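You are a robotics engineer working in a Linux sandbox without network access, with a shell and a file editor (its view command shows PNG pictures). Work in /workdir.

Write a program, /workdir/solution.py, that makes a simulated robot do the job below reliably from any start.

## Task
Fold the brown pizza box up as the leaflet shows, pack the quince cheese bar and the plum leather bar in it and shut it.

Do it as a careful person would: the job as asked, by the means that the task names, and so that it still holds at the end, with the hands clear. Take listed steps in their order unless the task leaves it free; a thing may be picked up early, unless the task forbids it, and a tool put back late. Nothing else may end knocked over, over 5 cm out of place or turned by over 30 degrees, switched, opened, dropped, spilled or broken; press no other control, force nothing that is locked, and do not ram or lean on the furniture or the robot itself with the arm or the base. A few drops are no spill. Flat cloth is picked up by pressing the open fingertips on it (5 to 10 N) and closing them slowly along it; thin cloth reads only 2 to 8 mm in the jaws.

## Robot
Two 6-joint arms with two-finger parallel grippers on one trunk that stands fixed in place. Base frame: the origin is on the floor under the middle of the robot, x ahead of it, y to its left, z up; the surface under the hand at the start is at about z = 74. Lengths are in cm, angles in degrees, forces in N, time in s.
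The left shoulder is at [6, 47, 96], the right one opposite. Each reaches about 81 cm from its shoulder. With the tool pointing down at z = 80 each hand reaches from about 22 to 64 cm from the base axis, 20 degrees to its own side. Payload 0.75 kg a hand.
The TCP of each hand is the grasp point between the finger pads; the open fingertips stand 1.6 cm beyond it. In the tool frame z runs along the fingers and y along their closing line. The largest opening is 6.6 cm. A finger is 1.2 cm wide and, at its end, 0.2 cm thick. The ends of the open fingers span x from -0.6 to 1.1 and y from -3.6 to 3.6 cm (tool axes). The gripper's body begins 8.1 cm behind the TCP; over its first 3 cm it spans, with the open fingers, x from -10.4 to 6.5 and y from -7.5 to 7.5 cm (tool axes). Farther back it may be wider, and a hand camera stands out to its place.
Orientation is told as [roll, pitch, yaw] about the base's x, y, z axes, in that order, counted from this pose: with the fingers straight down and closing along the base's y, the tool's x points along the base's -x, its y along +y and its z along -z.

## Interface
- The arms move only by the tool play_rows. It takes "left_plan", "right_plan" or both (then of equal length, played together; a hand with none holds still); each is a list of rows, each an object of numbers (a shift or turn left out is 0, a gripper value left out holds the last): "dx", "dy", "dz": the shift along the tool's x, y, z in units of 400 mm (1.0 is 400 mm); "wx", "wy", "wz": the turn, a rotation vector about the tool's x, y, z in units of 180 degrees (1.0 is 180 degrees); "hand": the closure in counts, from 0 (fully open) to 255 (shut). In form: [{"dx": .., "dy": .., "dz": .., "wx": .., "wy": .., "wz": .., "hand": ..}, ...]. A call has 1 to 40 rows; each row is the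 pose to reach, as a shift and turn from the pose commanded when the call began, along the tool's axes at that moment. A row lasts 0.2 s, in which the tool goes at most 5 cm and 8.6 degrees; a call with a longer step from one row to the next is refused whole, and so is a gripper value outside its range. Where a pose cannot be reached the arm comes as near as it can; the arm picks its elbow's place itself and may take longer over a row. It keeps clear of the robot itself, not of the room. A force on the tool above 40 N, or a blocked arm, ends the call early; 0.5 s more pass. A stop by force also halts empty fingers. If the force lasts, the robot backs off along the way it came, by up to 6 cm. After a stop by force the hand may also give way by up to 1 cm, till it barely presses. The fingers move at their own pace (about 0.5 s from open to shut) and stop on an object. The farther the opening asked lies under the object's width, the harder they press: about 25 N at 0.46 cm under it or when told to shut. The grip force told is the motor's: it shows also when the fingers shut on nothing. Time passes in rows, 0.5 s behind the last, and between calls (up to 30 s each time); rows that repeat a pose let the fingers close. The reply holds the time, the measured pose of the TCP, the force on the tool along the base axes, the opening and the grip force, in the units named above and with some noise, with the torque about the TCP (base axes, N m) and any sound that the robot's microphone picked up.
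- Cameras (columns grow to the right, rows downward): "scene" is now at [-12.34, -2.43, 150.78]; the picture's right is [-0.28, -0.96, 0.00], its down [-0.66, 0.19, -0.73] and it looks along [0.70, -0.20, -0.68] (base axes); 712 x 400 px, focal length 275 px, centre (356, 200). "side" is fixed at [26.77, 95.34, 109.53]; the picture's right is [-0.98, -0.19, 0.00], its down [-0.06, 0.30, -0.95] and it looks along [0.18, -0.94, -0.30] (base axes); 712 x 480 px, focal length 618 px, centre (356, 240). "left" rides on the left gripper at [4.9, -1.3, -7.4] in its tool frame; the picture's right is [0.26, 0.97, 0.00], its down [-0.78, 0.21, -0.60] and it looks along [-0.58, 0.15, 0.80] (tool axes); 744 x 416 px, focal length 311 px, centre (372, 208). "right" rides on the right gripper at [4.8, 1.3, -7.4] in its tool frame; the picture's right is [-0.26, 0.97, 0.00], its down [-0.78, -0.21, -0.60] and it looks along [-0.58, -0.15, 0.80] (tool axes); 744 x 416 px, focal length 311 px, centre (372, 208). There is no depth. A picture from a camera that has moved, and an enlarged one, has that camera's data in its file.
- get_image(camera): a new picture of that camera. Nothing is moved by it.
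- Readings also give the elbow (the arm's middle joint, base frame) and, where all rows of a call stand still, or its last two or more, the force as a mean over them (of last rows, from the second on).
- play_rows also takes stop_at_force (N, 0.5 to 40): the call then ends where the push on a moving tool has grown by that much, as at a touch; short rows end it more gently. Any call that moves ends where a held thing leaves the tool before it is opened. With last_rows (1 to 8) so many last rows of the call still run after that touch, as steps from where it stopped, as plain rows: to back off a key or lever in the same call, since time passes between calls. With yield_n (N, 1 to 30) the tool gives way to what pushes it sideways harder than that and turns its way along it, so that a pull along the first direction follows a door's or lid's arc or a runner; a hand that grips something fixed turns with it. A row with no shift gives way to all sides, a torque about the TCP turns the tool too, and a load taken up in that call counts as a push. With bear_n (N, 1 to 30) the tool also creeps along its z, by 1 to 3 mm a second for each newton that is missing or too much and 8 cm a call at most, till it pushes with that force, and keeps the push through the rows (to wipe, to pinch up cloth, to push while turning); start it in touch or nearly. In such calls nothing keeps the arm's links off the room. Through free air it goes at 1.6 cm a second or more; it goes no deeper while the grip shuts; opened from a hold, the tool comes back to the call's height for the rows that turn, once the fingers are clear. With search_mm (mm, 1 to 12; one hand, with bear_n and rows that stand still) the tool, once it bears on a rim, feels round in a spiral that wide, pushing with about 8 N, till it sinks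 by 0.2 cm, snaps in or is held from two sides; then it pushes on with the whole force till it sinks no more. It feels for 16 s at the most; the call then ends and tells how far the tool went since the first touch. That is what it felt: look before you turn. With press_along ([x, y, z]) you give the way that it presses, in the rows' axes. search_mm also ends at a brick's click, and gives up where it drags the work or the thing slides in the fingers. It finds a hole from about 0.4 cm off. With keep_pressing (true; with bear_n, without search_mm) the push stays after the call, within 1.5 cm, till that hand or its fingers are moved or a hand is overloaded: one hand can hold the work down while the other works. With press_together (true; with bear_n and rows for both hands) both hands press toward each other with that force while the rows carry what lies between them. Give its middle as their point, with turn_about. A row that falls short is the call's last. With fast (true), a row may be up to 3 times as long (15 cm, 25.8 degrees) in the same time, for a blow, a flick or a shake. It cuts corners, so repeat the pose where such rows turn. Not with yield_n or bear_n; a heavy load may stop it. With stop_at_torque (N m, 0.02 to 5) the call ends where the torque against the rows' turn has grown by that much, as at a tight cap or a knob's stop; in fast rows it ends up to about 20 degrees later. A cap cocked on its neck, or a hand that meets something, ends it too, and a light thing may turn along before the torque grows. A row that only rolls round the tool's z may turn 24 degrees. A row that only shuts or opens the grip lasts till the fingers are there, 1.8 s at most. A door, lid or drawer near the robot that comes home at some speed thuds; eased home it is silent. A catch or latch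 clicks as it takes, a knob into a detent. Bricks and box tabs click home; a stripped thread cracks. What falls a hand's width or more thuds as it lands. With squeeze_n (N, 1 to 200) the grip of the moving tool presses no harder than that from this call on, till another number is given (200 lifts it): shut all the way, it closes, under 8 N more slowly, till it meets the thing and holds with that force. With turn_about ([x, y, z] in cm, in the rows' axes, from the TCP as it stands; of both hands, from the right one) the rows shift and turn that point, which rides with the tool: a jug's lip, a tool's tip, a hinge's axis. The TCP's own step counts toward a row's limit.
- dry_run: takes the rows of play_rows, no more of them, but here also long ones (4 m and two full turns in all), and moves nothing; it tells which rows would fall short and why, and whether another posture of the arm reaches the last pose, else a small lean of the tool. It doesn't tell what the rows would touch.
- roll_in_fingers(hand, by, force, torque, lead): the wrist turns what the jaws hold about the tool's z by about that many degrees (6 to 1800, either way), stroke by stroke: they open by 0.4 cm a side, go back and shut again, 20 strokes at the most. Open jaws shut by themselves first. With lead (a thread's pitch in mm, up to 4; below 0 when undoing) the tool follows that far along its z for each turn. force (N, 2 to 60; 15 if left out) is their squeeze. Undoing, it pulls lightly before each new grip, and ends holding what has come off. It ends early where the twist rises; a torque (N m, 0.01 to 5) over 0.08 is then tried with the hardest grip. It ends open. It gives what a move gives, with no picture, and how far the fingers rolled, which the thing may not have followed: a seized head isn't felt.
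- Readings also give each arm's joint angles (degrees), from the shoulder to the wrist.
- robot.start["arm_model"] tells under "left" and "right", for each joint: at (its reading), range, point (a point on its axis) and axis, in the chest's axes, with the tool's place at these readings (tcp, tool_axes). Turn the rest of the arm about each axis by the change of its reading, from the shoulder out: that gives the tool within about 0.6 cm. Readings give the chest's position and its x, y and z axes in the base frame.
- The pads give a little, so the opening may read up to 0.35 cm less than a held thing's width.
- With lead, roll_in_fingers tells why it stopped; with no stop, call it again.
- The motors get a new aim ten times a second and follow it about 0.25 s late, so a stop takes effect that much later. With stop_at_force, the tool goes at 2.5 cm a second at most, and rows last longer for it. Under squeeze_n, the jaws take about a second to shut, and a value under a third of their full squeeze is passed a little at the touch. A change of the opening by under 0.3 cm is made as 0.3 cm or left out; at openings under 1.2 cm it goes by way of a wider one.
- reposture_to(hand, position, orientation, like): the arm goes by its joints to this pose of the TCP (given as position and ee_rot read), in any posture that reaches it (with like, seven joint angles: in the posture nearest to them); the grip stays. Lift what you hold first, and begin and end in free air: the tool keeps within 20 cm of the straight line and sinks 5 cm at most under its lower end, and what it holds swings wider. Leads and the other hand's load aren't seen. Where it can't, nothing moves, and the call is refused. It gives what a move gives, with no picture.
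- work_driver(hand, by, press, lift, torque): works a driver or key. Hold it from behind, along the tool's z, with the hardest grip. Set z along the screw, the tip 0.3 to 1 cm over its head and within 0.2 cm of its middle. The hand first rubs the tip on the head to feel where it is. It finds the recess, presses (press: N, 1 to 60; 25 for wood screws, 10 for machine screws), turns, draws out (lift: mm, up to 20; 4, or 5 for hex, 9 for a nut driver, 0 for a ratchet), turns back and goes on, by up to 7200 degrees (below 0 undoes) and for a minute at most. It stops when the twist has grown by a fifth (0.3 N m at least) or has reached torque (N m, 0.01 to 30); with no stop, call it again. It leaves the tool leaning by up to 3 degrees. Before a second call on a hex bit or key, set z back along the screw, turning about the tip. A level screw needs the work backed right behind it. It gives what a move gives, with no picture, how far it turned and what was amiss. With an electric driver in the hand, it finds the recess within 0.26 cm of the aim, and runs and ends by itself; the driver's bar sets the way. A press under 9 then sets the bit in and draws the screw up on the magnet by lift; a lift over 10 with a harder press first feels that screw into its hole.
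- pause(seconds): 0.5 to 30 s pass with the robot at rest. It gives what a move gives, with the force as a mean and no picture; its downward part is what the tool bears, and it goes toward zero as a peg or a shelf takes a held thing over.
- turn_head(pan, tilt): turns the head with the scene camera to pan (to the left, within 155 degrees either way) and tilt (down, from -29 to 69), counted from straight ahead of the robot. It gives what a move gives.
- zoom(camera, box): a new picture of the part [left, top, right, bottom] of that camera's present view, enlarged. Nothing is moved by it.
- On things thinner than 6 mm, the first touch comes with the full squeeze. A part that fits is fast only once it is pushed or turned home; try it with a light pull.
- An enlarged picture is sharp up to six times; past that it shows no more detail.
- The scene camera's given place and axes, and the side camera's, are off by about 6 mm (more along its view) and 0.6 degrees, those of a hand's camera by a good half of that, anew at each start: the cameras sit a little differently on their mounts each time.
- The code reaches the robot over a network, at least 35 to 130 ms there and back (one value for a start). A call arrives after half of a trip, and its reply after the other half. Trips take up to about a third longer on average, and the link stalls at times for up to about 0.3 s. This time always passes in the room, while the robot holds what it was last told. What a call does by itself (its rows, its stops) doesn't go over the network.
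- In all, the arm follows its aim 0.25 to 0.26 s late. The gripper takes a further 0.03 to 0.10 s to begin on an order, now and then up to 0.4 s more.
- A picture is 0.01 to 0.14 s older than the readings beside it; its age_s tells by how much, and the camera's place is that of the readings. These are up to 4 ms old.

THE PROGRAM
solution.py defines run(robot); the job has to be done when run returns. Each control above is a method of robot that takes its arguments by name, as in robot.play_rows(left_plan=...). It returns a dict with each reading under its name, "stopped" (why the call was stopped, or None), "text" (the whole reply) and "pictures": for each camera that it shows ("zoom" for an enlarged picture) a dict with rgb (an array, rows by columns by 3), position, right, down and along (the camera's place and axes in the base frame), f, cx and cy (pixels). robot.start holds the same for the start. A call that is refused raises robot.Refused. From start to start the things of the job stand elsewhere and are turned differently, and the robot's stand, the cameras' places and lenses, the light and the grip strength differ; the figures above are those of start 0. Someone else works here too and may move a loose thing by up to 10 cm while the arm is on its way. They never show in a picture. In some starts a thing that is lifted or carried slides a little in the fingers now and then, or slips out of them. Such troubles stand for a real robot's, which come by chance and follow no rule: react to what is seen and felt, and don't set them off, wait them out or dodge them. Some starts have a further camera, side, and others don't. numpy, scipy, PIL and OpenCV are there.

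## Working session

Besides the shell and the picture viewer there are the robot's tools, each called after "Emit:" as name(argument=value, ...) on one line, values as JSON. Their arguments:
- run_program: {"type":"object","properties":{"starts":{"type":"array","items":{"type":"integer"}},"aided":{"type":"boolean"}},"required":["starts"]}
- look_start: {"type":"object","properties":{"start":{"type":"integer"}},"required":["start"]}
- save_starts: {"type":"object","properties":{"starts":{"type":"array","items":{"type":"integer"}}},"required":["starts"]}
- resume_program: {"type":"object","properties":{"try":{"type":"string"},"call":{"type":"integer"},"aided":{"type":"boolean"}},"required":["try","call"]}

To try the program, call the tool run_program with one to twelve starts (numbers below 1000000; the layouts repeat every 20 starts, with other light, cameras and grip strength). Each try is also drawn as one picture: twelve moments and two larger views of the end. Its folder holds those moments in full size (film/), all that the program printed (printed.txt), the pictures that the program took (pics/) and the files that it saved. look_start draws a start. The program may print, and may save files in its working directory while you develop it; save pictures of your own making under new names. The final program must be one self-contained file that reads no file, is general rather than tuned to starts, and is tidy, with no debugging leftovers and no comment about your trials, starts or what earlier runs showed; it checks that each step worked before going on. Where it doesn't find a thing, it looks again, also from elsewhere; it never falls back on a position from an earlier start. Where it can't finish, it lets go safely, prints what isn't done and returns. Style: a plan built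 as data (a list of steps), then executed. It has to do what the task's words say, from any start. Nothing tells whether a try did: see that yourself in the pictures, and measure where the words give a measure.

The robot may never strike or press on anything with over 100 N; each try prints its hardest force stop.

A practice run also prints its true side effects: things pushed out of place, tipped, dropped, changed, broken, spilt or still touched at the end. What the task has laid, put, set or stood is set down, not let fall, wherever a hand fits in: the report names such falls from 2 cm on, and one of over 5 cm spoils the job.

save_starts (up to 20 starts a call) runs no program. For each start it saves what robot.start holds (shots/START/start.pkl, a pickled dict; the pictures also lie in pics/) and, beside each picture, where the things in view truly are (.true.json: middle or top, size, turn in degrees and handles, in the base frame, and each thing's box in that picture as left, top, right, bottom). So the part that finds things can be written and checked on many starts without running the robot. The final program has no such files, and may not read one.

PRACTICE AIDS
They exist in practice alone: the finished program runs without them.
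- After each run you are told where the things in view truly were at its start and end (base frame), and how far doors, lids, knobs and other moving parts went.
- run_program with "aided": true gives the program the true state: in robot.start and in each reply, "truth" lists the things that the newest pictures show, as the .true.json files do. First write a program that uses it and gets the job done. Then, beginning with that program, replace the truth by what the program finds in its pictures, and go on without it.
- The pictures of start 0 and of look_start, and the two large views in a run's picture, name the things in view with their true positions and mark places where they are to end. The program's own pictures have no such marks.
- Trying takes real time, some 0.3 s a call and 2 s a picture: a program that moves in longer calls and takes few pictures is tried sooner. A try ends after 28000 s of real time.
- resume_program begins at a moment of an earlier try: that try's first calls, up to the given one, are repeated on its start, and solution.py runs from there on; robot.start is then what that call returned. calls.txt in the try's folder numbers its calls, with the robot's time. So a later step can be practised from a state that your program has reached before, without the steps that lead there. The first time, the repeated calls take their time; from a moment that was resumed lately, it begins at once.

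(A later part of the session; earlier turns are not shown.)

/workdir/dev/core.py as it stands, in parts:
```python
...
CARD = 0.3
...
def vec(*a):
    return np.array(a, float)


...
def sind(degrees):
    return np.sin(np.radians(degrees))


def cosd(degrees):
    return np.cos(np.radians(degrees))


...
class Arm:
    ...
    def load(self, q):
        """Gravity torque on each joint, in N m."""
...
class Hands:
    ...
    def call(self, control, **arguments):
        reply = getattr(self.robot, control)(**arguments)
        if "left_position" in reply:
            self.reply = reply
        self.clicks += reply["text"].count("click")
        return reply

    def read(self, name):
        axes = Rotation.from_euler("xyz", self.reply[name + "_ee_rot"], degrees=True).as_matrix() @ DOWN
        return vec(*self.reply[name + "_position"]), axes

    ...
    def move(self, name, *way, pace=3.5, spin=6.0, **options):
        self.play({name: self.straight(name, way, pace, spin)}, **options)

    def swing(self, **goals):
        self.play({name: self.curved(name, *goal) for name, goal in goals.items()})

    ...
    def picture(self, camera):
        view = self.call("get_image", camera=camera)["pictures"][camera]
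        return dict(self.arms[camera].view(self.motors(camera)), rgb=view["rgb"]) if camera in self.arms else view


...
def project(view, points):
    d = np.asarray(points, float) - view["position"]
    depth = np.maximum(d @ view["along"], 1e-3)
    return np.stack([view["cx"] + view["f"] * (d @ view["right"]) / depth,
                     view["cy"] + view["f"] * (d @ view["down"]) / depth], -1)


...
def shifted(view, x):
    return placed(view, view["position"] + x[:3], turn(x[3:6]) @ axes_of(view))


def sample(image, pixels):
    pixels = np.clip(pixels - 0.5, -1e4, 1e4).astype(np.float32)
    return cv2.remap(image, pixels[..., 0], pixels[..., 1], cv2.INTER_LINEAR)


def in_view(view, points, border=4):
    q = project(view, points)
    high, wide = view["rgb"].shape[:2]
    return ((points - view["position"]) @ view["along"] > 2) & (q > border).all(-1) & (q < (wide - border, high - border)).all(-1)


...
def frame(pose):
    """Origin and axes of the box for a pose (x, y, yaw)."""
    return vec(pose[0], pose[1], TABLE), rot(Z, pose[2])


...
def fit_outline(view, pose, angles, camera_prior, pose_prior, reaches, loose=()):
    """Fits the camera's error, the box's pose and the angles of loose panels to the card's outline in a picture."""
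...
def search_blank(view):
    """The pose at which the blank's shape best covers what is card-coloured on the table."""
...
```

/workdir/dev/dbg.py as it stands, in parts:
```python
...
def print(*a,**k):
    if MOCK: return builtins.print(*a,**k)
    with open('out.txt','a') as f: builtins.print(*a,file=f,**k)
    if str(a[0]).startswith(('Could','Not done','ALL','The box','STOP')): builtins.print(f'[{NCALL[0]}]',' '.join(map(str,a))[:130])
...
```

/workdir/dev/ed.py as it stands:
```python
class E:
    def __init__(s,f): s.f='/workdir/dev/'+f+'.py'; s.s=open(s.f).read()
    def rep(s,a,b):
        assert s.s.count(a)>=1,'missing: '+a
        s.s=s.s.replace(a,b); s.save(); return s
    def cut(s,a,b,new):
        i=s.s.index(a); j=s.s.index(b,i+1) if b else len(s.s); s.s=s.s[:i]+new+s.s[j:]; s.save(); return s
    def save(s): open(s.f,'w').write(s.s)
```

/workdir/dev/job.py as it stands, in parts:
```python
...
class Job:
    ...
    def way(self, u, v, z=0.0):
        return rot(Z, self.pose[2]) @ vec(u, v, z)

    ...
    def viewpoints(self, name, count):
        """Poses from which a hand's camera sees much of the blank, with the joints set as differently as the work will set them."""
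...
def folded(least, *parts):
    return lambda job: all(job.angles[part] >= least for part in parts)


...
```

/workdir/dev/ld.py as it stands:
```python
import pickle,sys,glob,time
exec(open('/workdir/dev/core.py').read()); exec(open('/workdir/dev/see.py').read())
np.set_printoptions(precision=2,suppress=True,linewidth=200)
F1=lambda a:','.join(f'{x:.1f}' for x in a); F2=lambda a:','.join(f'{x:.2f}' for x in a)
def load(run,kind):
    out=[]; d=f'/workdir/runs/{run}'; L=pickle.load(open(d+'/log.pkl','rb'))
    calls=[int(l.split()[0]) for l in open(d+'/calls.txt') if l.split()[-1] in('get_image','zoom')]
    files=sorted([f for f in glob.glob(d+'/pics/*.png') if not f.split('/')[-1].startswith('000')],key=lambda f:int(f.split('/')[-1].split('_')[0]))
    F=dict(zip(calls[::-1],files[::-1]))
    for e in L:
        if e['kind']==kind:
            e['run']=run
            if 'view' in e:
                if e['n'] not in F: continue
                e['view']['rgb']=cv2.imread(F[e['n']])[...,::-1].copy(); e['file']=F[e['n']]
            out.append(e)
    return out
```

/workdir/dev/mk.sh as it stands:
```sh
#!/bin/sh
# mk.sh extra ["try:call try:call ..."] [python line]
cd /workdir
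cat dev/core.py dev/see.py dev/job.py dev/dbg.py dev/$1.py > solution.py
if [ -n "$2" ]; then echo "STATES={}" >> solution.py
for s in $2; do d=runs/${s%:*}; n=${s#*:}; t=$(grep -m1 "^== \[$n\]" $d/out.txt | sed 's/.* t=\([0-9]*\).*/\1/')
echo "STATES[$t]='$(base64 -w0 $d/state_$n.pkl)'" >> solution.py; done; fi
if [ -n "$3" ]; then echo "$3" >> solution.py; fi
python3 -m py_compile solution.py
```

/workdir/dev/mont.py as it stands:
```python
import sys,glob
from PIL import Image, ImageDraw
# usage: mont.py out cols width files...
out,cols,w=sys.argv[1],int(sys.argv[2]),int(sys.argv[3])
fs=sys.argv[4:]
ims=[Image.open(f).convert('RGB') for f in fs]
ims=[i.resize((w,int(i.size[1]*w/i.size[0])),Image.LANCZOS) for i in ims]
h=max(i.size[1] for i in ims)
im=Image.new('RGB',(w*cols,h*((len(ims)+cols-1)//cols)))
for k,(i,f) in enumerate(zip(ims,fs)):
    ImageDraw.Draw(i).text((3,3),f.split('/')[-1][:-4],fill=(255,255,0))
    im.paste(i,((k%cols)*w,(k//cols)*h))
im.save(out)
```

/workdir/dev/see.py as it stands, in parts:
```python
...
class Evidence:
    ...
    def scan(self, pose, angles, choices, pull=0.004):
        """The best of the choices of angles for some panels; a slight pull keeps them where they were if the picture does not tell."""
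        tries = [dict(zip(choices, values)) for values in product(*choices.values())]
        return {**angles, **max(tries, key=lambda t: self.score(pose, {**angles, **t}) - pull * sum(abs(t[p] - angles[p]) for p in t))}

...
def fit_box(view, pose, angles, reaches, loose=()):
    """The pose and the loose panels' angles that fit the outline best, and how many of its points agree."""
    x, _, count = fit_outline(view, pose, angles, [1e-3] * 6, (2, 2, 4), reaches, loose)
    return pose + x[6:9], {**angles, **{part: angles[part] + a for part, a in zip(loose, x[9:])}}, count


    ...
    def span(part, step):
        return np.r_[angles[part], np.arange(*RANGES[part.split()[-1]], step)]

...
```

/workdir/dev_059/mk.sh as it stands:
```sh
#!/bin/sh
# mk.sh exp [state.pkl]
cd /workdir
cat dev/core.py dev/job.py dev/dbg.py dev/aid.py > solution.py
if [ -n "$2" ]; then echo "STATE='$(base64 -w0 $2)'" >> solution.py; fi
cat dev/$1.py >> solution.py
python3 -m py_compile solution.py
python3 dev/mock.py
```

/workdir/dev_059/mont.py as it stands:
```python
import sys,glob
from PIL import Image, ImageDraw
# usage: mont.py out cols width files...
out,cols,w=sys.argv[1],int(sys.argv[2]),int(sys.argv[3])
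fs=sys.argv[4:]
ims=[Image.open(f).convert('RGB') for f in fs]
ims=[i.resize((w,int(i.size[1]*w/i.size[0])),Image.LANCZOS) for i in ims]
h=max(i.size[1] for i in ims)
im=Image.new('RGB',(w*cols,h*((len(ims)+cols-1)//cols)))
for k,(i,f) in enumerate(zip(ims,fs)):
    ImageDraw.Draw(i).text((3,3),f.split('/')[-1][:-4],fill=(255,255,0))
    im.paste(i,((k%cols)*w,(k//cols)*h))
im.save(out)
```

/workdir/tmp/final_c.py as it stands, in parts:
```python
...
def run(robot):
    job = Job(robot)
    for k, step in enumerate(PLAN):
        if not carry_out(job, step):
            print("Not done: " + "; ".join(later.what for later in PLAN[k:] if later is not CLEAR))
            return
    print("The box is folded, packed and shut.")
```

```bash
cd /workdir && cp dev/core.py tmp/core_c.py && cp dev/see.py tmp/see_c.py && cp dev/job.py tmp/job_c.py && cat > tmp/e3.py <<'EOF'
import sys; sys.path.insert(0,'/workdir/dev')
from ed import E
c=E('core')
c.rep('''        self.robot, self.reply, self.clicks = robot, robot.start, 0
''','''        self.robot, self.reply, self.clicks, self.gains = robot, robot.start, 0, {}
''')
c.rep('''        view = self.call("get_image", camera=camera)["pictures"][camera]
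        return dict(self.arms[camera].view(self.motors(camera)), rgb=view["rgb"]) if camera in self.arms else view
''','''        view = self.balanced(camera, self.call("get_image", camera=camera)["pictures"][camera])
        return dict(self.arms[camera].view(self.motors(camera)), rgb=view["rgb"]) if camera in self.arms else view

    def balanced(self, camera, view):
        return dict(view, rgb=view["rgb"] * np.float32(self.gains.get(camera, 1)))

    def balance(self, camera, views, pose):
        """Takes a camera's colour cast out of these pictures of the flat blank, and out of all its later ones."""
        gains = white_balance(views, pose)
        self.gains[camera] = self.gains.get(camera, 1) * gains
        return [dict(view, rgb=view["rgb"] * np.float32(gains)) for view in views]
''')
c.rep('''def finger_edges():''','''def white_balance(views, pose):
    """The gains for red, green and blue that give the flat blank its plain colour; the darker half of it may be fingers or shade."""
    origin, axes = frame(pose)
    points = origin + np.array(list(product(range(-7, 8), range(-14, 30), [CARD]))) @ axes.T
    colours = np.concatenate([sample(view["rgb"], project(view, points)[None])[0][in_view(view, points)] for view in views])
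    seen = np.median(colours[colours.sum(1) >= np.median(colours.sum(1))], axis=0)
    return CARD_COLOUR * seen.sum() / seen


def finger_edges():''')
c.rep('''# ---------------------------------------------------------------- calibration
''','''# ---------------------------------------------------------------- calibration
CARD_COLOUR = vec(0.402, 0.339, 0.259)


''')
s=E('see')
s.rep('''    return fit_box(view, pose, angles, (3, 3), bent)


def measure_box''','''    pose, angles, count = fit_box(view, pose, angles, (3, 3), bent)
    # A standing wing shows only by its thin edge, which is found once the lid's slope is right.
    for part in parts:
        if part.endswith("wing"):
            angles = evidence.scan(pose, angles, {part: span(part, 1.0)})
    return pose, angles, count


def measure_box''')
j=E('job')
j.rep('''        return shifted(reply["pictures"]["zoom"], self.scene_error)''','''        return shifted(self.hands.balanced("scene", reply["pictures"]["zoom"]), self.scene_error)''')
j.rep('''            self.scene = h.picture("scene")
            self.pose, score = search_blank(self.scene)
''','''            h.gains.clear()
            view = h.picture("scene")
            self.scene, = h.balance("scene", [view], search_blank(view)[0])
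            self.pose, score = search_blank(self.scene)
''')
j.rep('''            pictures = []
            for pose in self.viewpoints(name, 10):
                h.swing(**{name: pose})
                view = h.picture(name)
                pictures.append(view)
                x, info''','''            pictures, postures = [], []
            for pose in self.viewpoints(name, 10):
                h.swing(**{name: pose})
                pictures.append(h.picture(name))
                postures.append(h.motors(name))
            pictures = h.balance(name, pictures, self.pose)
            for view, motors in zip(pictures, postures):
                x, info''')
j.rep('sights.append((name, h.motors(name), shifted','sights.append((name, motors, shifted')
j.rep('''            tip = crease + radius * (out * cosd(angle) + Z * sind(angle)) + self.way(0, back, up)
''','''            # The box pivots under the holding hand as the near wing is pushed, so the fingertip moves on toward the wing's middle.
            back -= np.interp(angle, (45, 85), (0, 1.3)) * (sign < 0)
            tip = crease + radius * (out * cosd(angle) + Z * sind(angle)) + self.way(0, back, up)
''')
j.rep('''        h.move("left", *[pose(a, (a - 60) / 30) for a in np.r_[goal:59:-12]], pose(60, 0, 5, 2), pose(60, 0, 7, 8))
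''','''        # The finger leaves a wing before it is upright, lest a finger that has slipped past its edge open it again.
        last, off = (104, [(0.5, 2.5), (7, 8)]) if sign else (60, [(5, 2), (7, 8)])
        h.move("left", *[pose(a, (a - 60) / 30) for a in np.r_[goal:last - 1:-12]], *[pose(last, 0, *step) for step in off])
''')
j.rep('''        h.move("right", *pin[::-1], pace=1.5)
        self.goes[part] += 1

    def wing_folded(self, part):
        """From 55 degrees on the head sees a wing against the lid and may miss its edge; then it is folded over three times."""
        return self.angles[part] >= (84 if self.goes[part] < 3 else 55)
''','''        h.move("right", *pin[::-1], pace=1.5)
''')
j.rep('lambda job: job.wing_folded("near lid wing"), 5)','folded(84, "near lid wing"), 6)')
j.rep('lambda job: job.wing_folded("far lid wing"), 5)','folded(84, "far lid wing"), 6)')
EOF
python3 tmp/e3.py && cat > tmp/wing2.py <<'EOF'
exec(open('/workdir/dev/ld.py').read())
from multiprocessing import Pool
import json
from PIL import Image
def ld(f):
    j=json.load(open(f[:-4]+'.json')); v={k:(np.array(x,float) if isinstance(x,list) else x) for k,x in j.items()}
    v['rgb']=np.array(Image.open(f).convert('RGB')).astype(np.float32); return v
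def gains(run):
    v=ld(sorted(glob.glob(f'/workdir/runs/{run}/pics/*scene.png'))[1]); return white_balance([v],search_blank(v)[0])
def one(e):
    v=dict(e['view'],rgb=e['view']['rgb']*np.float32(G[e['run']]))
    pose,ang,mis=measure_box(v,e['pose'],[e['angles']],e['unsure'],range(-14,15,2))
    return [(p[0],round(ang[p]),round(e['truth'][1].get(p,-99))) for p in e['unsure'] if 'wing' in p]
cases=pickle.load(open('/workdir/tmp/wingcases.pkl','rb'))
G={r:gains(r) for r in {e['run'] for e in cases}}
R=sum(Pool(2).map(one,cases),[])
for s in 'nf': print(s,' '.join(f'{a}({b})' for p,a,b in sorted(R,key=lambda r:r[2]) if p==s))
# start 142 hands, 159 wing
d='/workdir/runs/112_start142/pics/'; v=ld(d+'006_scene.png'); pose,sc=search_blank(v); g=white_balance([v],pose); print('142',g,sc,search_blank(dict(v,rgb=v['rgb']*np.float32(g)))[1])
for cam in('left','right'):
    vs=[ld(f) for f in sorted(glob.glob(d+f'*{cam}.png'))[1:11]]; g=white_balance(vs,pose)
    for gg in(1,g): print(cam,gg,[fit_outline(dict(v,rgb=v['rgb']*np.float32(gg)),pose,{},(2,2,2,5,5,5),[1e-3]*3,(60,60,40,40,25,15,8,5,4,4))[2] for v in vs])
EOF
time OMP_NUM_THREADS=1 python3 tmp/wing2.py
```

```text
n -2(0) -2(0) 58(58) 60(61) 61(62) 61(62) 61(62) 61(62) 63(64) 62(64) 65(65) 65(65) 66(67) 68(69) 70(70) 87(88) 91(91) 91(91) 90(91) 90(91) 90(91) 92(92) 91(92) 91(92) 93(92) 92(92) 92(92) 93(93) 91(93) 92(93) 93(93) 93(93) 93(93) 93(93) 93(93) 93(93) 92(93) 93(93) 93(93) 93(93) 93(93) 94(94) 93(95) 97(96) 97(96) 97(97) 97(97) 97(97) 99(98) 98(98) 99(98) 98(98) 98(98) 98(98)
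f 87(86) 87(86) 87(88) 87(88) 92(92) 93(93) 92(93) 93(93) 93(93) 93(94) 94(94) 94(94) 94(94) 93(94) 94(94) 94(94) 93(94) 93(94) 93(94) 94(94) 93(95) 94(95) 95(96) 96(96) 97(96) 96(96) 95(96) 96(97)
142 [0.95 0.99 1.1 ] 0.7888008 0.88883114
left 1 [20, 34, 29, 25, 29, 19, 43, 40, 5, 6]
left [0.89 1.03 1.17] [85, 96, 94, 90, 96, 86, 91, 95, 158, 139]
right 1 [227, 235, 252, 192, 183, 177, 232, 172, 77, 98]
right [0.97 0.99 1.08] [233, 245, 258, 196, 188, 184, 235, 175, 79, 98]
real	1m20.040s
user	2m13.457s
sys	0m0.489s
```

```bash
cd /workdir && sed -n 60,110p dev/mock.py | cut -c1-220; python3 - <<'EOF'
import glob,subprocess
fs=sorted(glob.glob('/workdir/runs/112_start153/pics/*_zoom.png'),key=lambda f:int(f.split('/')[-1].split('_')[0]))
print(len(fs)); sel=fs[4::len(fs)//20][:20]
subprocess.run(['python3','/workdir/dev/mont.py','/workdir/tmp/m153.png','5','380']+sel)
EOF
```

```text
    T={}
    for f in glob.glob(f'/workdir/shots/{S}/pics/*.true.json'):
        for t in json.load(open(f))['things']: T[t['name']]=t
    for n in G['PARK']: job.hands.reposture(n,*G['PARK'][n])
    job.scene=job.hands.picture('scene'); b=T['brown pizza box']; job.pose=vec(*b['centre'][:2],b['yaw']); FB(job); SV(job)
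    w=job.scene['rgb'].astype(float); P=G['ground'](G['MAP_FROM'],G['MAP_CELL'],G['MAP_SIZE']); br=G['sample'](G['brightness'](w),G['project'](job.scene,P))
    import cv2
    white=(br>0.75*np.percentile(br[job.room<0],95))&(job.room<0)&(P[...,0]>45); white=cv2.morphologyEx(white.astype(np.uint8),cv2.MORPH_OPEN,np.ones((4,4),np.uint8))
    hull=cv2.fillConvexPoly(white*0,cv2.convexHull(cv2.findNonZero(white)),1)>0; job.room=G['distance_to'](hull)-G['distance_to'](~hull)
    job.table|=(P[...,0]>50)&(P[...,0]<72)&~hull&job.table[60][None]
FB=Job.find_bars; SV=Job.survey; Job.find_bars=lambda job:job.scene; Job.confirm=lambda job:None; G['fit_box']=lambda v,p,a,*r:(p,a,99); G['note_look']=G['note_seen']=G['note_bar']=lambda *a:None
def calibrate(job):
    for n in job.hands.arms:
        for p in job.viewpoints(n,10): job.hands.swing(**{n:p})
        job.park(n)
    job.calibrated=True
G['PLAN'][0]=G['PLAN'][0]._replace(act=find_box); G['PLAN'][1]=G['PLAN'][1]._replace(act=calibrate)
G['search_bar0']=G['search_bar']; G['search_bar']=lambda v,n,m,r,c:(m,1) if r<20 else G['search_bar0'](v,n,m,r,c)
def wrap(name,after):
    f=getattr(Job,name)
    def g(job,*a): f(job,*a); after(job,*a)
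    setattr(Job,name,g)
def carried(job,n,t,c): job.bars[n]=t; print('INFO',n[0],t.round(0))
wrap('carry',carried); wrap('press_ridge',lambda job,*a:setattr(job.hands,'clicks',job.hands.clicks+2))
def jit(job,t): job.pose=t+JIT*[l for p,l in G['STATIONS'].values() if (p==t).all() or 1 and np.allclose(p,t)][0]*rng.choice([-.98,.98],3)
wrap('drag',jit); wrap('shift',jit)
Job.look=lambda job:job.unsure.clear()
for S in map(int,sys.argv[1:] or [0]):
    buf=io.StringIO(); JOB.clear()
    try:
        with contextlib.redirect_stdout(buf): m=Mock(); G['_run'](m)
    except BaseException as e:
        import traceback; print('\n'.join([l[:200] for l in traceback.format_exc().split('\n') if '~~' not in l and '^^' not in l][-8:]))
    L=buf.getvalue().split('\n'); seen=set(); M=[]
    for l in L:
        if l.startswith(('MOCK','Could','Not done')) and l[:36] not in seen: seen.add(l[:36]); M.append('   '+l[:130])
    print(S,'plays',m.n,*[l[5:] for l in L if l.startswith('INFO')][:-2],'ok' if 'packed and shut' in L[-2] else 'FAILED'); print(*M[:8],sep='\n',end='\n' if M else '')
146
```

View /workdir/tmp/m153.png

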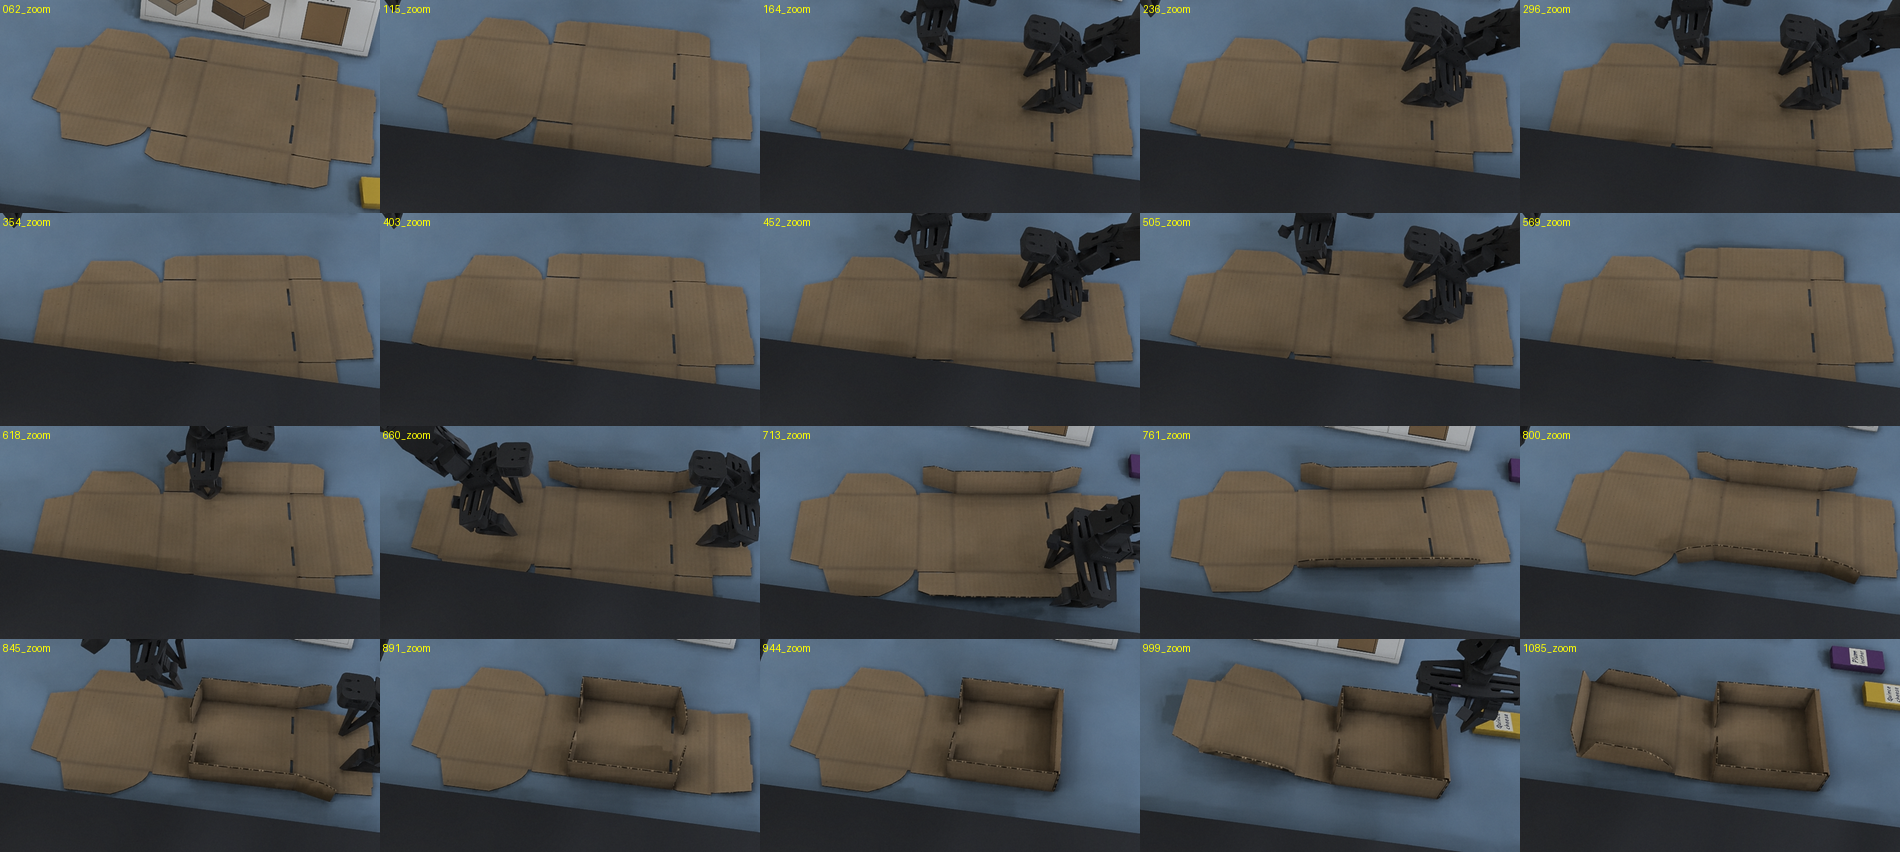

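```bash
cd /workdir; sh dev/mk.sh plain; for s in 1 2 3; do SEED=$s JIT=1 OMP_NUM_THREADS=1 timeout 250 python3 dev/mock.py $s 2>&1 | cut -c1-150 | grep -v "pack\|shut"; done; for s in 64 79 65; do grep "== .*near wing" runs/092_start$s/out.txt | cut -c1-50 | head -2; done
```

```text
1 plays 598 p [ 56. -12.  90.] q [ 56. -25.  90.] FAILED
   MOCK: roll the front wall ov hands 1.2 apart in play 386
   MOCK: roll the front wall ov hands 0.5 apart in play 387
2 plays 597 p [ 56. -15.  90.] q [ 50. -33.   0.] FAILED
   MOCK: fold the near side up body low/near left [32.3 -7.3 71.3] [24.4 -9.  74.4]
   MOCK: roll the front wall ov hands 1.1 apart in play 385
   MOCK: roll the front wall ov hands 0.2 apart in play 386
3 plays 602 p [ 48. -35.  90.] q [ 56. -24.  90.] FAILED
   MOCK: roll the front wall ov hands 1.1 apart in play 386
   MOCK: roll the front wall ov hands 0.1 apart in play 387
   MOCK: roll the front wall ov body low/near left [26.1 -6.  73.6] [ 17.7 -15.8  82.4]
== [523] fold the near wing t=955 | BW=13 FBE=92 F
== [561] fold the near wing t=1025 | BW=10 FBE=92 
== [495] fold the near wing t=931 | BW=13 FBE=91 F
== [531] fold the near wing t=1001 | BW=10 FBE=91 
== [485] fold the near wing t=932 | BW=13 FBE=92 F
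== [525] fold the near wing t=1009 | BW=8 FBE=91 F
```

```bash
cd /workdir && sh dev/mk.sh plain "092_start64:523 092_start79:495" "STOP=('fold the flap',)"
```

```text
(no output)
```

Emit:
resume_program(try="092_start79", call=495, aided=true)

```text
start 79: the program ran to its end; ended at 1065 s after 67 calls; force stops 0; side effects: none; picture: runs/113_start79/film.png
truly, at the start (base frame, cm): brown pizza box middle [37.9, 13.7, 74.1], turned 21.0 degrees; quince cheese bar middle [34.3, -14.8, 74.8], turned 27.0 degrees; brown pizza box inside top [37.9, 13.8, 74.3], turned 21.0 degrees; plum leather bar middle [51.9, -11.3, 74.8], turned 68.0 degrees; brown pizza box back wall middle [33.8, 24.5, 74.1], turned to -0.0 degrees (shut 90.0, open 0.0); brown pizza box right back ear middle [44.2, 28.2, 74.1], turned to 0.0 degrees (shut 90.0, open 0.0); brown pizza box left back ear middle [23.6, 20.2, 74.1], turned to 0.0 degrees (shut 90.0, open 0.0); brown pizza box right side middle [48.3, 17.7, 74.1], turned to -0.0 degrees (shut 90.0, open 0.0); brown pizza box left front ear middle [31.7, -0.8, 74.1], turned to -0.0 degrees (shut 90.0, open 0.0); brown pizza box left side middle [27.6, 9.7, 74.1], turned to -0.0 degrees (shut 90.0, open 0.0); brown pizza box lid middle [29.8, 34.8, 74.1], turned to -0.0 degrees (shut 90.0, open 0.0); brown pizza box right lid wing middle [39.0, 38.7, 74.1], turned to 0.0 degrees (shut 90.0, open 0.0); brown pizza box front wall middle [42.1, 2.9, 74.1], turned to -0.0 degrees (shut 90.0, open 0.0); brown pizza box left lid wing middle [20.4, 31.6, 74.1], turned to 0.0 degrees (shut 90.0, open 0.0); brown pizza box inner wall middle [44.4, -3.1, 74.1], turned to -0.0 degrees (shut 90.0, open 0.0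); brown pizza box wall top middle [43.2, -0.1, 74.1], turned to -0.0 degrees (shut 90.0, open 0.0)
truly, at the end (base frame, cm): brown pizza box middle [35.1, -12.3, 74.1], turned 5.0 degrees; quince cheese bar middle [48.4, -34.6, 74.8], turned 1.0 degrees; brown pizza box inside top [35.1, -12.1, 74.3], turned 5.0 degrees; plum leather bar middle [56.1, -13.5, 74.8], turned -1.0 degrees; brown pizza box wall top middle [35.8, -20.6, 80.0], turned to 83.0 degrees (shut 90.0, open 0.0); brown pizza box lid flap middle [32.2, 20.4, 78.5], turned to 7.4 degrees (shut 90.0, open 0.0); brown pizza box left front ear middle [30.6, -21.0, 77.1], turned to 89.6 degrees (shut 90.0, open 0.0); brown pizza box front wall middle [35.9, -20.9, 77.1], turned to 89.6 degrees (shut 90.0, open 0.0); brown pizza box inner wall middle [35.8, -20.2, 77.2], turned to 96.3 degrees (shut 90.0, open 0.0); brown pizza box right front ear middle [41.1, -20.1, 77.1], turned to 89.6 degrees (shut 90.0, open 0.0); brown pizza box left side middle [26.9, -13.0, 77.1], turned to 88.9 degrees (shut 90.0, open 0.0); brown pizza box left lid wing middle [25.6, 9.4, 78.8], turned to 93.4 degrees (shut 90.0, open 0.0); brown pizza box right lid wing middle [40.6, 10.7, 78.8], turned to 95.8 degrees (shut 90.0, open 0.0); brown pizza box lid middle [33.1, 10.1, 76.5], turned to -1.2 degrees (shut 90.0, open 0.0); brown pizza box right side middle [43.3, -11.5, 77.1], turned to 88.9 degrees (shut 90.0, open 0.0); brown pizza box left back ear middle [29.1, -4.5, 77.1], turned to 91.0 degrees (shut 90.0, open 0.0)
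truly, parts that move: brown pizza box back wall turns from 90 (shut) to 0 (open) degrees: -0 at the start, -2.7 to 12.7 on the way, 10.4 at the end; brown pizza box right back ear turns from 90 (shut) to 0 (open) degrees: 0 at the start, -43.2 to 172 on the way, 91.2 at the end; brown pizza box left back ear turns from 90 (shut) to 0 (open) degrees: 0 at the start, -27.6 to 172 on the way, 91 at the end; brown pizza box right side turns from 90 (shut) to 0 (open) degrees: -0 at the start, -0 to 153.6 on the way, 88.9 at the end; brown pizza box left front ear turns from 90 (shut) to 0 (open) degrees: -0 at the start, -27.4 to 172 on the way, 89.6 at the end; brown pizza box left side turns from 90 (shut) to 0 (open) degrees: -0 at the start, -0 to 149.1 on the way, 88.9 at the end; brown pizza box lid turns from 90 (shut) to 0 (open) degrees: -0 at the start, -1.5 to 10.4 on the way, -1.2 at the end; brown pizza box right lid wing turns from 90 (shut) to 0 (open) degrees: 0 at the start, 0 to 172 on the way, 95.8 at the end
[562] STOP
```

```bash
cd /workdir; d=$(ls -d runs/* | tail -1); sed -E 's/ (FBE|FFE|FaS|FW|IW|NBE|NFE|NS|WT)=[-0-9]+(\([-0-9]+\))?//g; s/ o[0-9.]+//g' $d/out.txt | cut -c1-160
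```

```text
== [495] fold the near wing t=932 | BW=13 LF=7 @35.6,1.6 2 t0
  [499] taken r:e -0.1,0.0,0.1 F 2,2,7 | BW=13 LF=7 @35.6,1.5 2 t0
  [503] look 38.3,-14.8,-4.6 err 0.0,0.1,0.3 mis 0.000 L=-4(-1)
  [509] taken r:e 0.2,-0.0,0.3 F 4,2,8 | BW=12 LF=7 @38.5,-14.3 -4 t0
  [515] under l:e -0.1,0.2,-0.2 F -5,6,5 | BW=12 LF=7 @38.5,-14.3 -4 t0
  [522] at 128 l:e 0.0,0.2,-0.1 F -11,5,7 r:e 0.3,-0.6,-0.1 F 4,6,23 | BW=11 LF=7 NLW=157 @40.1,-14.5 -1 t11
  [523] over l:e -0.3,0.5,-0.1 F -15,15,24 | BW=11 LF=7 NLW=172 @40.1,-14.5 -1 t11
  [528] look 39.9,-15.1,-1.1 err 0.1,0.1,0.3 mis 0.000 NLW=94
== [528] fold the far wing t=997 | BW=11 LF=7 NLW=93 @40.1,-14.6 -1 t0
  [533] taken r:e 0.0,-0.2,-0.1 F -6,-4,4 | BW=11 LF=7 NLW=93 @40.1,-14.8 -1 t0
  [537] look 35.4,-12.3,6.2 err 0.0,0.1,0.4 mis 0.000 NLW=90(93)
  [541] taken r:e -0.0,-0.0,0.2 F 1,2,7 | BW=11 LF=7 NLW=93 @35.6,-11.8 7 t0
  [547] under l:e -0.2,-0.2,-0.2 F -8,4,6 | BW=11 LF=7 NLW=93 @35.6,-11.8 7 t0
  [554] at 128 l:e -0.7,-0.4,-0.4 F 1,0,6 r:e 0.1,-0.5,-0.0 F -2,-1,25 | BW=10 FLW=163 LF=7 NLW=93 @35.1,-12.1 5 t10
  [557] over l:e 0.4,0.4,0.0 F -4,4,13 | BW=10 FLW=172 LF=7 NLW=93 @35.1,-12.1 5 t10
  [562] look 34.9,-12.7,4.5 err 0.1,0.2,0.2 mis 0.000 FLW=95 NLW=90(93)
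== [562] fold the flap t=1065 | BW=10 FLW=96 LF=7 NLW=93 @35.1,-12.3 5 t0
STOP
```

```bash
cd /workdir; cat > dev/z4.py <<'EOF'

_mark=mark
def mark(job,step):
    _mark(job,step)
    if step.what.startswith('fold the far side') and (job.angles['far side']>12 or job.goes['left','prise']>=6): print('STOP'); raise SystemExit
EOF
sh dev/mk.sh z4
```

```text
(no output)
```

Emit:
run_program(starts=[153], aided=true)

```text
start 153: the program ran to its end; ended at 249 s after 178 calls; force stops 0; side effects: none; picture: runs/114_start153/film.png
truly, at the start (base frame, cm): brown pizza box middle [46.0, 1.3, 74.1], turned -4.0 degrees; quince cheese bar middle [31.7, -21.9, 74.8], turned 4.0 degrees; brown pizza box inside top [46.0, 1.5, 74.3], turned -4.0 degrees; plum leather bar middle [54.9, -30.7, 74.8], turned 13.0 degrees; brown pizza box left side middle [35.0, 2.0, 74.1], turned to -0.0 degrees (shut 90.0, open 0.0); brown pizza box inner wall middle [44.8, -16.7, 74.1], turned to -0.0 degrees (shut 90.0, open 0.0); brown pizza box left back ear middle [35.7, 13.2, 74.1], turned to 0.0 degrees (shut 90.0, open 0.0); brown pizza box left front ear middle [34.2, -9.2, 74.1], turned to -0.0 degrees (shut 90.0, open 0.0); brown pizza box wall top middle [45.0, -13.5, 74.1], turned to -0.0 degrees (shut 90.0, open 0.0); brown pizza box front wall middle [45.3, -10.3, 74.1], turned to -0.0 degrees (shut 90.0, open 0.0); brown pizza box back wall middle [46.7, 12.8, 74.1], turned to -0.0 degrees (shut 90.0, open 0.0); brown pizza box left lid wing middle [37.5, 24.9, 74.1], turned to 0.0 degrees (shut 90.0, open 0.0); brown pizza box right front ear middle [56.3, -10.7, 74.1], turned to -0.0 degrees (shut 90.0, open 0.0); brown pizza box lid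 middle [47.5, 23.9, 74.1], turned to 0.0 degrees (shut 90.0, open 0.0); brown pizza box right side middle [57.0, 0.6, 74.1], turned to -0.0 degrees (shut 90.0, open 0.0); brown pizza box right back ear middle [57.8, 11.8, 74.1], turned to 0.0 degrees (shut 90.0, open 0.0)
truly, at the end (base frame, cm): brown pizza box middle [32.4, 1.3, 74.2], turned 4.0 degrees; quince cheese bar middle [33.2, -44.4, 74.8], turned -91.0 degrees; brown pizza box inside top [32.4, 1.5, 74.3], turned 4.0 degrees; plum leather bar middle [55.4, -30.8, 74.8], turned 0.0 degrees; brown pizza box lid flap middle [30.0, 34.4, 74.2], turned to 0.0 degrees (shut 90.0, open 0.0); brown pizza box lid middle [30.8, 23.9, 74.1], turned to -0.0 degrees (shut 90.0, open 0.0); brown pizza box right lid wing middle [40.7, 24.9, 74.2], turned to 0.0 degrees (shut 90.0, open 0.0); brown pizza box left lid wing middle [20.8, 23.5, 74.2], turned to 0.0 degrees (shut 90.0, open 0.0); brown pizza box inner wall middle [33.6, -16.7, 74.2], turned to -0.0 degrees (shut 90.0, open 0.0); brown pizza box back wall middle [31.6, 12.9, 74.2], turned to -0.0 degrees (shut 90.0, open 0.0); brown pizza box wall top middle [33.4, -13.5, 74.2], turned to 0.1 degrees (shut 90.0, open 0.0); brown pizza box right back ear middle [42.3, 13.3, 75.4], turned to 1.3 degrees (shut 90.0, open 0.0); brown pizza box left back ear middle [20.6, 11.8, 74.2], turned to 0.0 degrees (shut 90.0, open 0.0); brown pizza box front wall middle [33.2, -10.2, 74.2], turned to 0.0 degrees (shut 90.0, open 0.0); brown pizza box left front ear middle [22.1, -10.7, 74.2], turned to 0.0 degrees (shut 90.0, open 0.0); brown pizza box right front ear middle [43.9, -9.2, 75.4], turned to 0.0 degrees (shut 90.0, open 0.0)
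truly, parts that move: brown pizza box left side turns from 90 (shut) to 0 (open) degrees: -0 at the start, -0 to -0 on the way, 0 at the end; brown pizza box inner wall turns from 90 (shut) to 0 (open) degrees: -0 at the start, -0 to -0 on the way, -0 at the end; brown pizza box left back ear turns from 90 (shut) to 0 (open) degrees: 0 at the start, 0 to 0 on the way, 0 at the end; brown pizza box left front ear turns from 90 (shut) to 0 (open) degrees: -0 at the start, -0 to -0 on the way, 0 at the end; brown pizza box wall top turns from 90 (shut) to 0 (open) degrees: -0 at the start, -0 to 0.1 on the way, 0.1 at the end; brown pizza box front wall turns from 90 (shut) to 0 (open) degrees: -0 at the start, -0 to 0.1 on the way, 0 at the end; brown pizza box back wall turns from 90 (shut) to 0 (open) degrees: -0 at the start, -0 to -0 on the way, -0 at the end; brown pizza box left lid wing turns from 90 (shut) to 0 (open) degrees: 0 at the start, 0 to 0 on the way, 0 at the end
[178] STOP
```

```bash
cd /workdir; d=$(ls -d runs/* | tail -1); grep -v "^    [lr] \|  bar " $d/out.txt | cut -c1-230
```

```text
== [0] find the flat box t=0 |  @46.0,1.3 -4 t0
== [5] measure the arms against it t=5 |  @46.0,1.3 -4 t0
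  cal 20 pose [46.09  1.89 -2.76] [45.99  1.28 -3.71] rms [0.09 0.05 0.04 0.06 0.18 0.13] -0.8,0.2,-0.6,-0.6,1.6,-4.3 0.3,-0.2,0.0,1.9,-2.7,-1.0
  [57] look 46.1,1.9,-2.8 err -0.0,-0.0,-0.0 mis 0.000 
== [58] move the bars out of the way t=61 |  @46.0,1.3 -4 t0
  [64] carry r:e -0.2,-0.0,-0.4 F 1,0,7 o4.6 |  @46.0,1.3 -4 t0
  [65] carry r:e -0.1,-0.0,-0.4 F 1,-0,-9 o4.6 |  @46.0,1.3 -4 t0
  [66] carry r:e -0.2,0.0,-0.4 F -16,-5,0 o4.6 |  @46.0,1.3 -4 t0
  [67] put r:e -0.0,-0.0,-0.2 F -1,0,7 o4.6 |  @46.0,1.3 -4 t0
  [70] look 46.1,1.9,-2.8 err 0.0,0.0,-0.0 mis 0.000 
== [71] move the bars out of the way t=84 |  @46.0,1.3 -4 t0
  [77] carry r:e -0.2,0.1,-0.2 F 0,2,4 o4.58 |  @46.0,1.3 -4 t0
  [78] carry r:e -0.3,-0.0,-0.1 F 1,-0,-10 o4.58 |  @46.0,1.3 -4 t0
  [79] carry r:e -0.0,0.3,0.0 F 9,1,-6 o4.58 |  @46.0,1.3 -4 t0
  [80] put r:e 0.0,0.2,0.0 F 3,1,4 o4.58 |  @46.0,1.3 -4 t0
  [83] look 46.1,1.9,-2.8 err -0.0,-0.0,0.0 mis 0.000 
== [84] fold the far side up t=106 |  @46.0,1.3 -4 t0
  [91] dragged l:e 0.2,0.2,0.1 F 10,-1,1 o6.53 r:e -0.2,-0.1,0.1 F 10,4,2 o6.55 |  @35.1,1.6 1 t0
  [95] look 35.2,2.0,1.9 err 0.0,0.0,-0.0 mis 0.000 
  [96] look 35.2,2.0,1.9 err 0.0,0.0,-0.0 mis 0.000 
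  [101] dragged l:e -0.3,0.0,0.0 F 10,-1,0 o6.55 r:e -0.3,-0.1,0.1 F 10,5,1 o6.55 |  @32.9,1.6 2 t0
  [105] look 32.9,2.0,2.8 err 0.0,0.0,-0.0 mis 0.000 
  [119] bite l:e 0.1,0.1,0.0 F 2,-2,12 o4.83 |  @32.7,1.5 2 t0
  [129] bite l:e 0.0,0.2,-0.0 F -2,1,12 o4.84 |  @32.7,1.5 3 t0
  [140] bite l:e -0.2,0.2,0.0 F -5,3,13 o4.88 |  @32.6,1.5 3 t0
  [145] look 32.7,1.9,4.1 err 0.0,0.0,-0.1 mis 0.000 FaS=-0
== [145] fold the far side up t=193 |  @32.6,1.5 3 t0
  [160] bite l:e 0.0,0.2,0.0 F -3,1,12 o4.88 |  @32.5,1.5 4 t0
  [171] bite l:e -0.2,0.0,-0.1 F -1,-0,11 o5.16 |  @32.4,1.4 4 t0
  [173] fold l:e -0.2,-0.2,-0.0 F -5,6,6 o5.14 | FaS=26 @32.4,1.4 4 t0
  [178] look 32.5,1.7,4.9 err 0.0,0.0,-0.0 mis 0.000 FaS=25
== [178] fold the far side up t=249 | FaS=25 @32.4,1.3 4 t0
STOP
```

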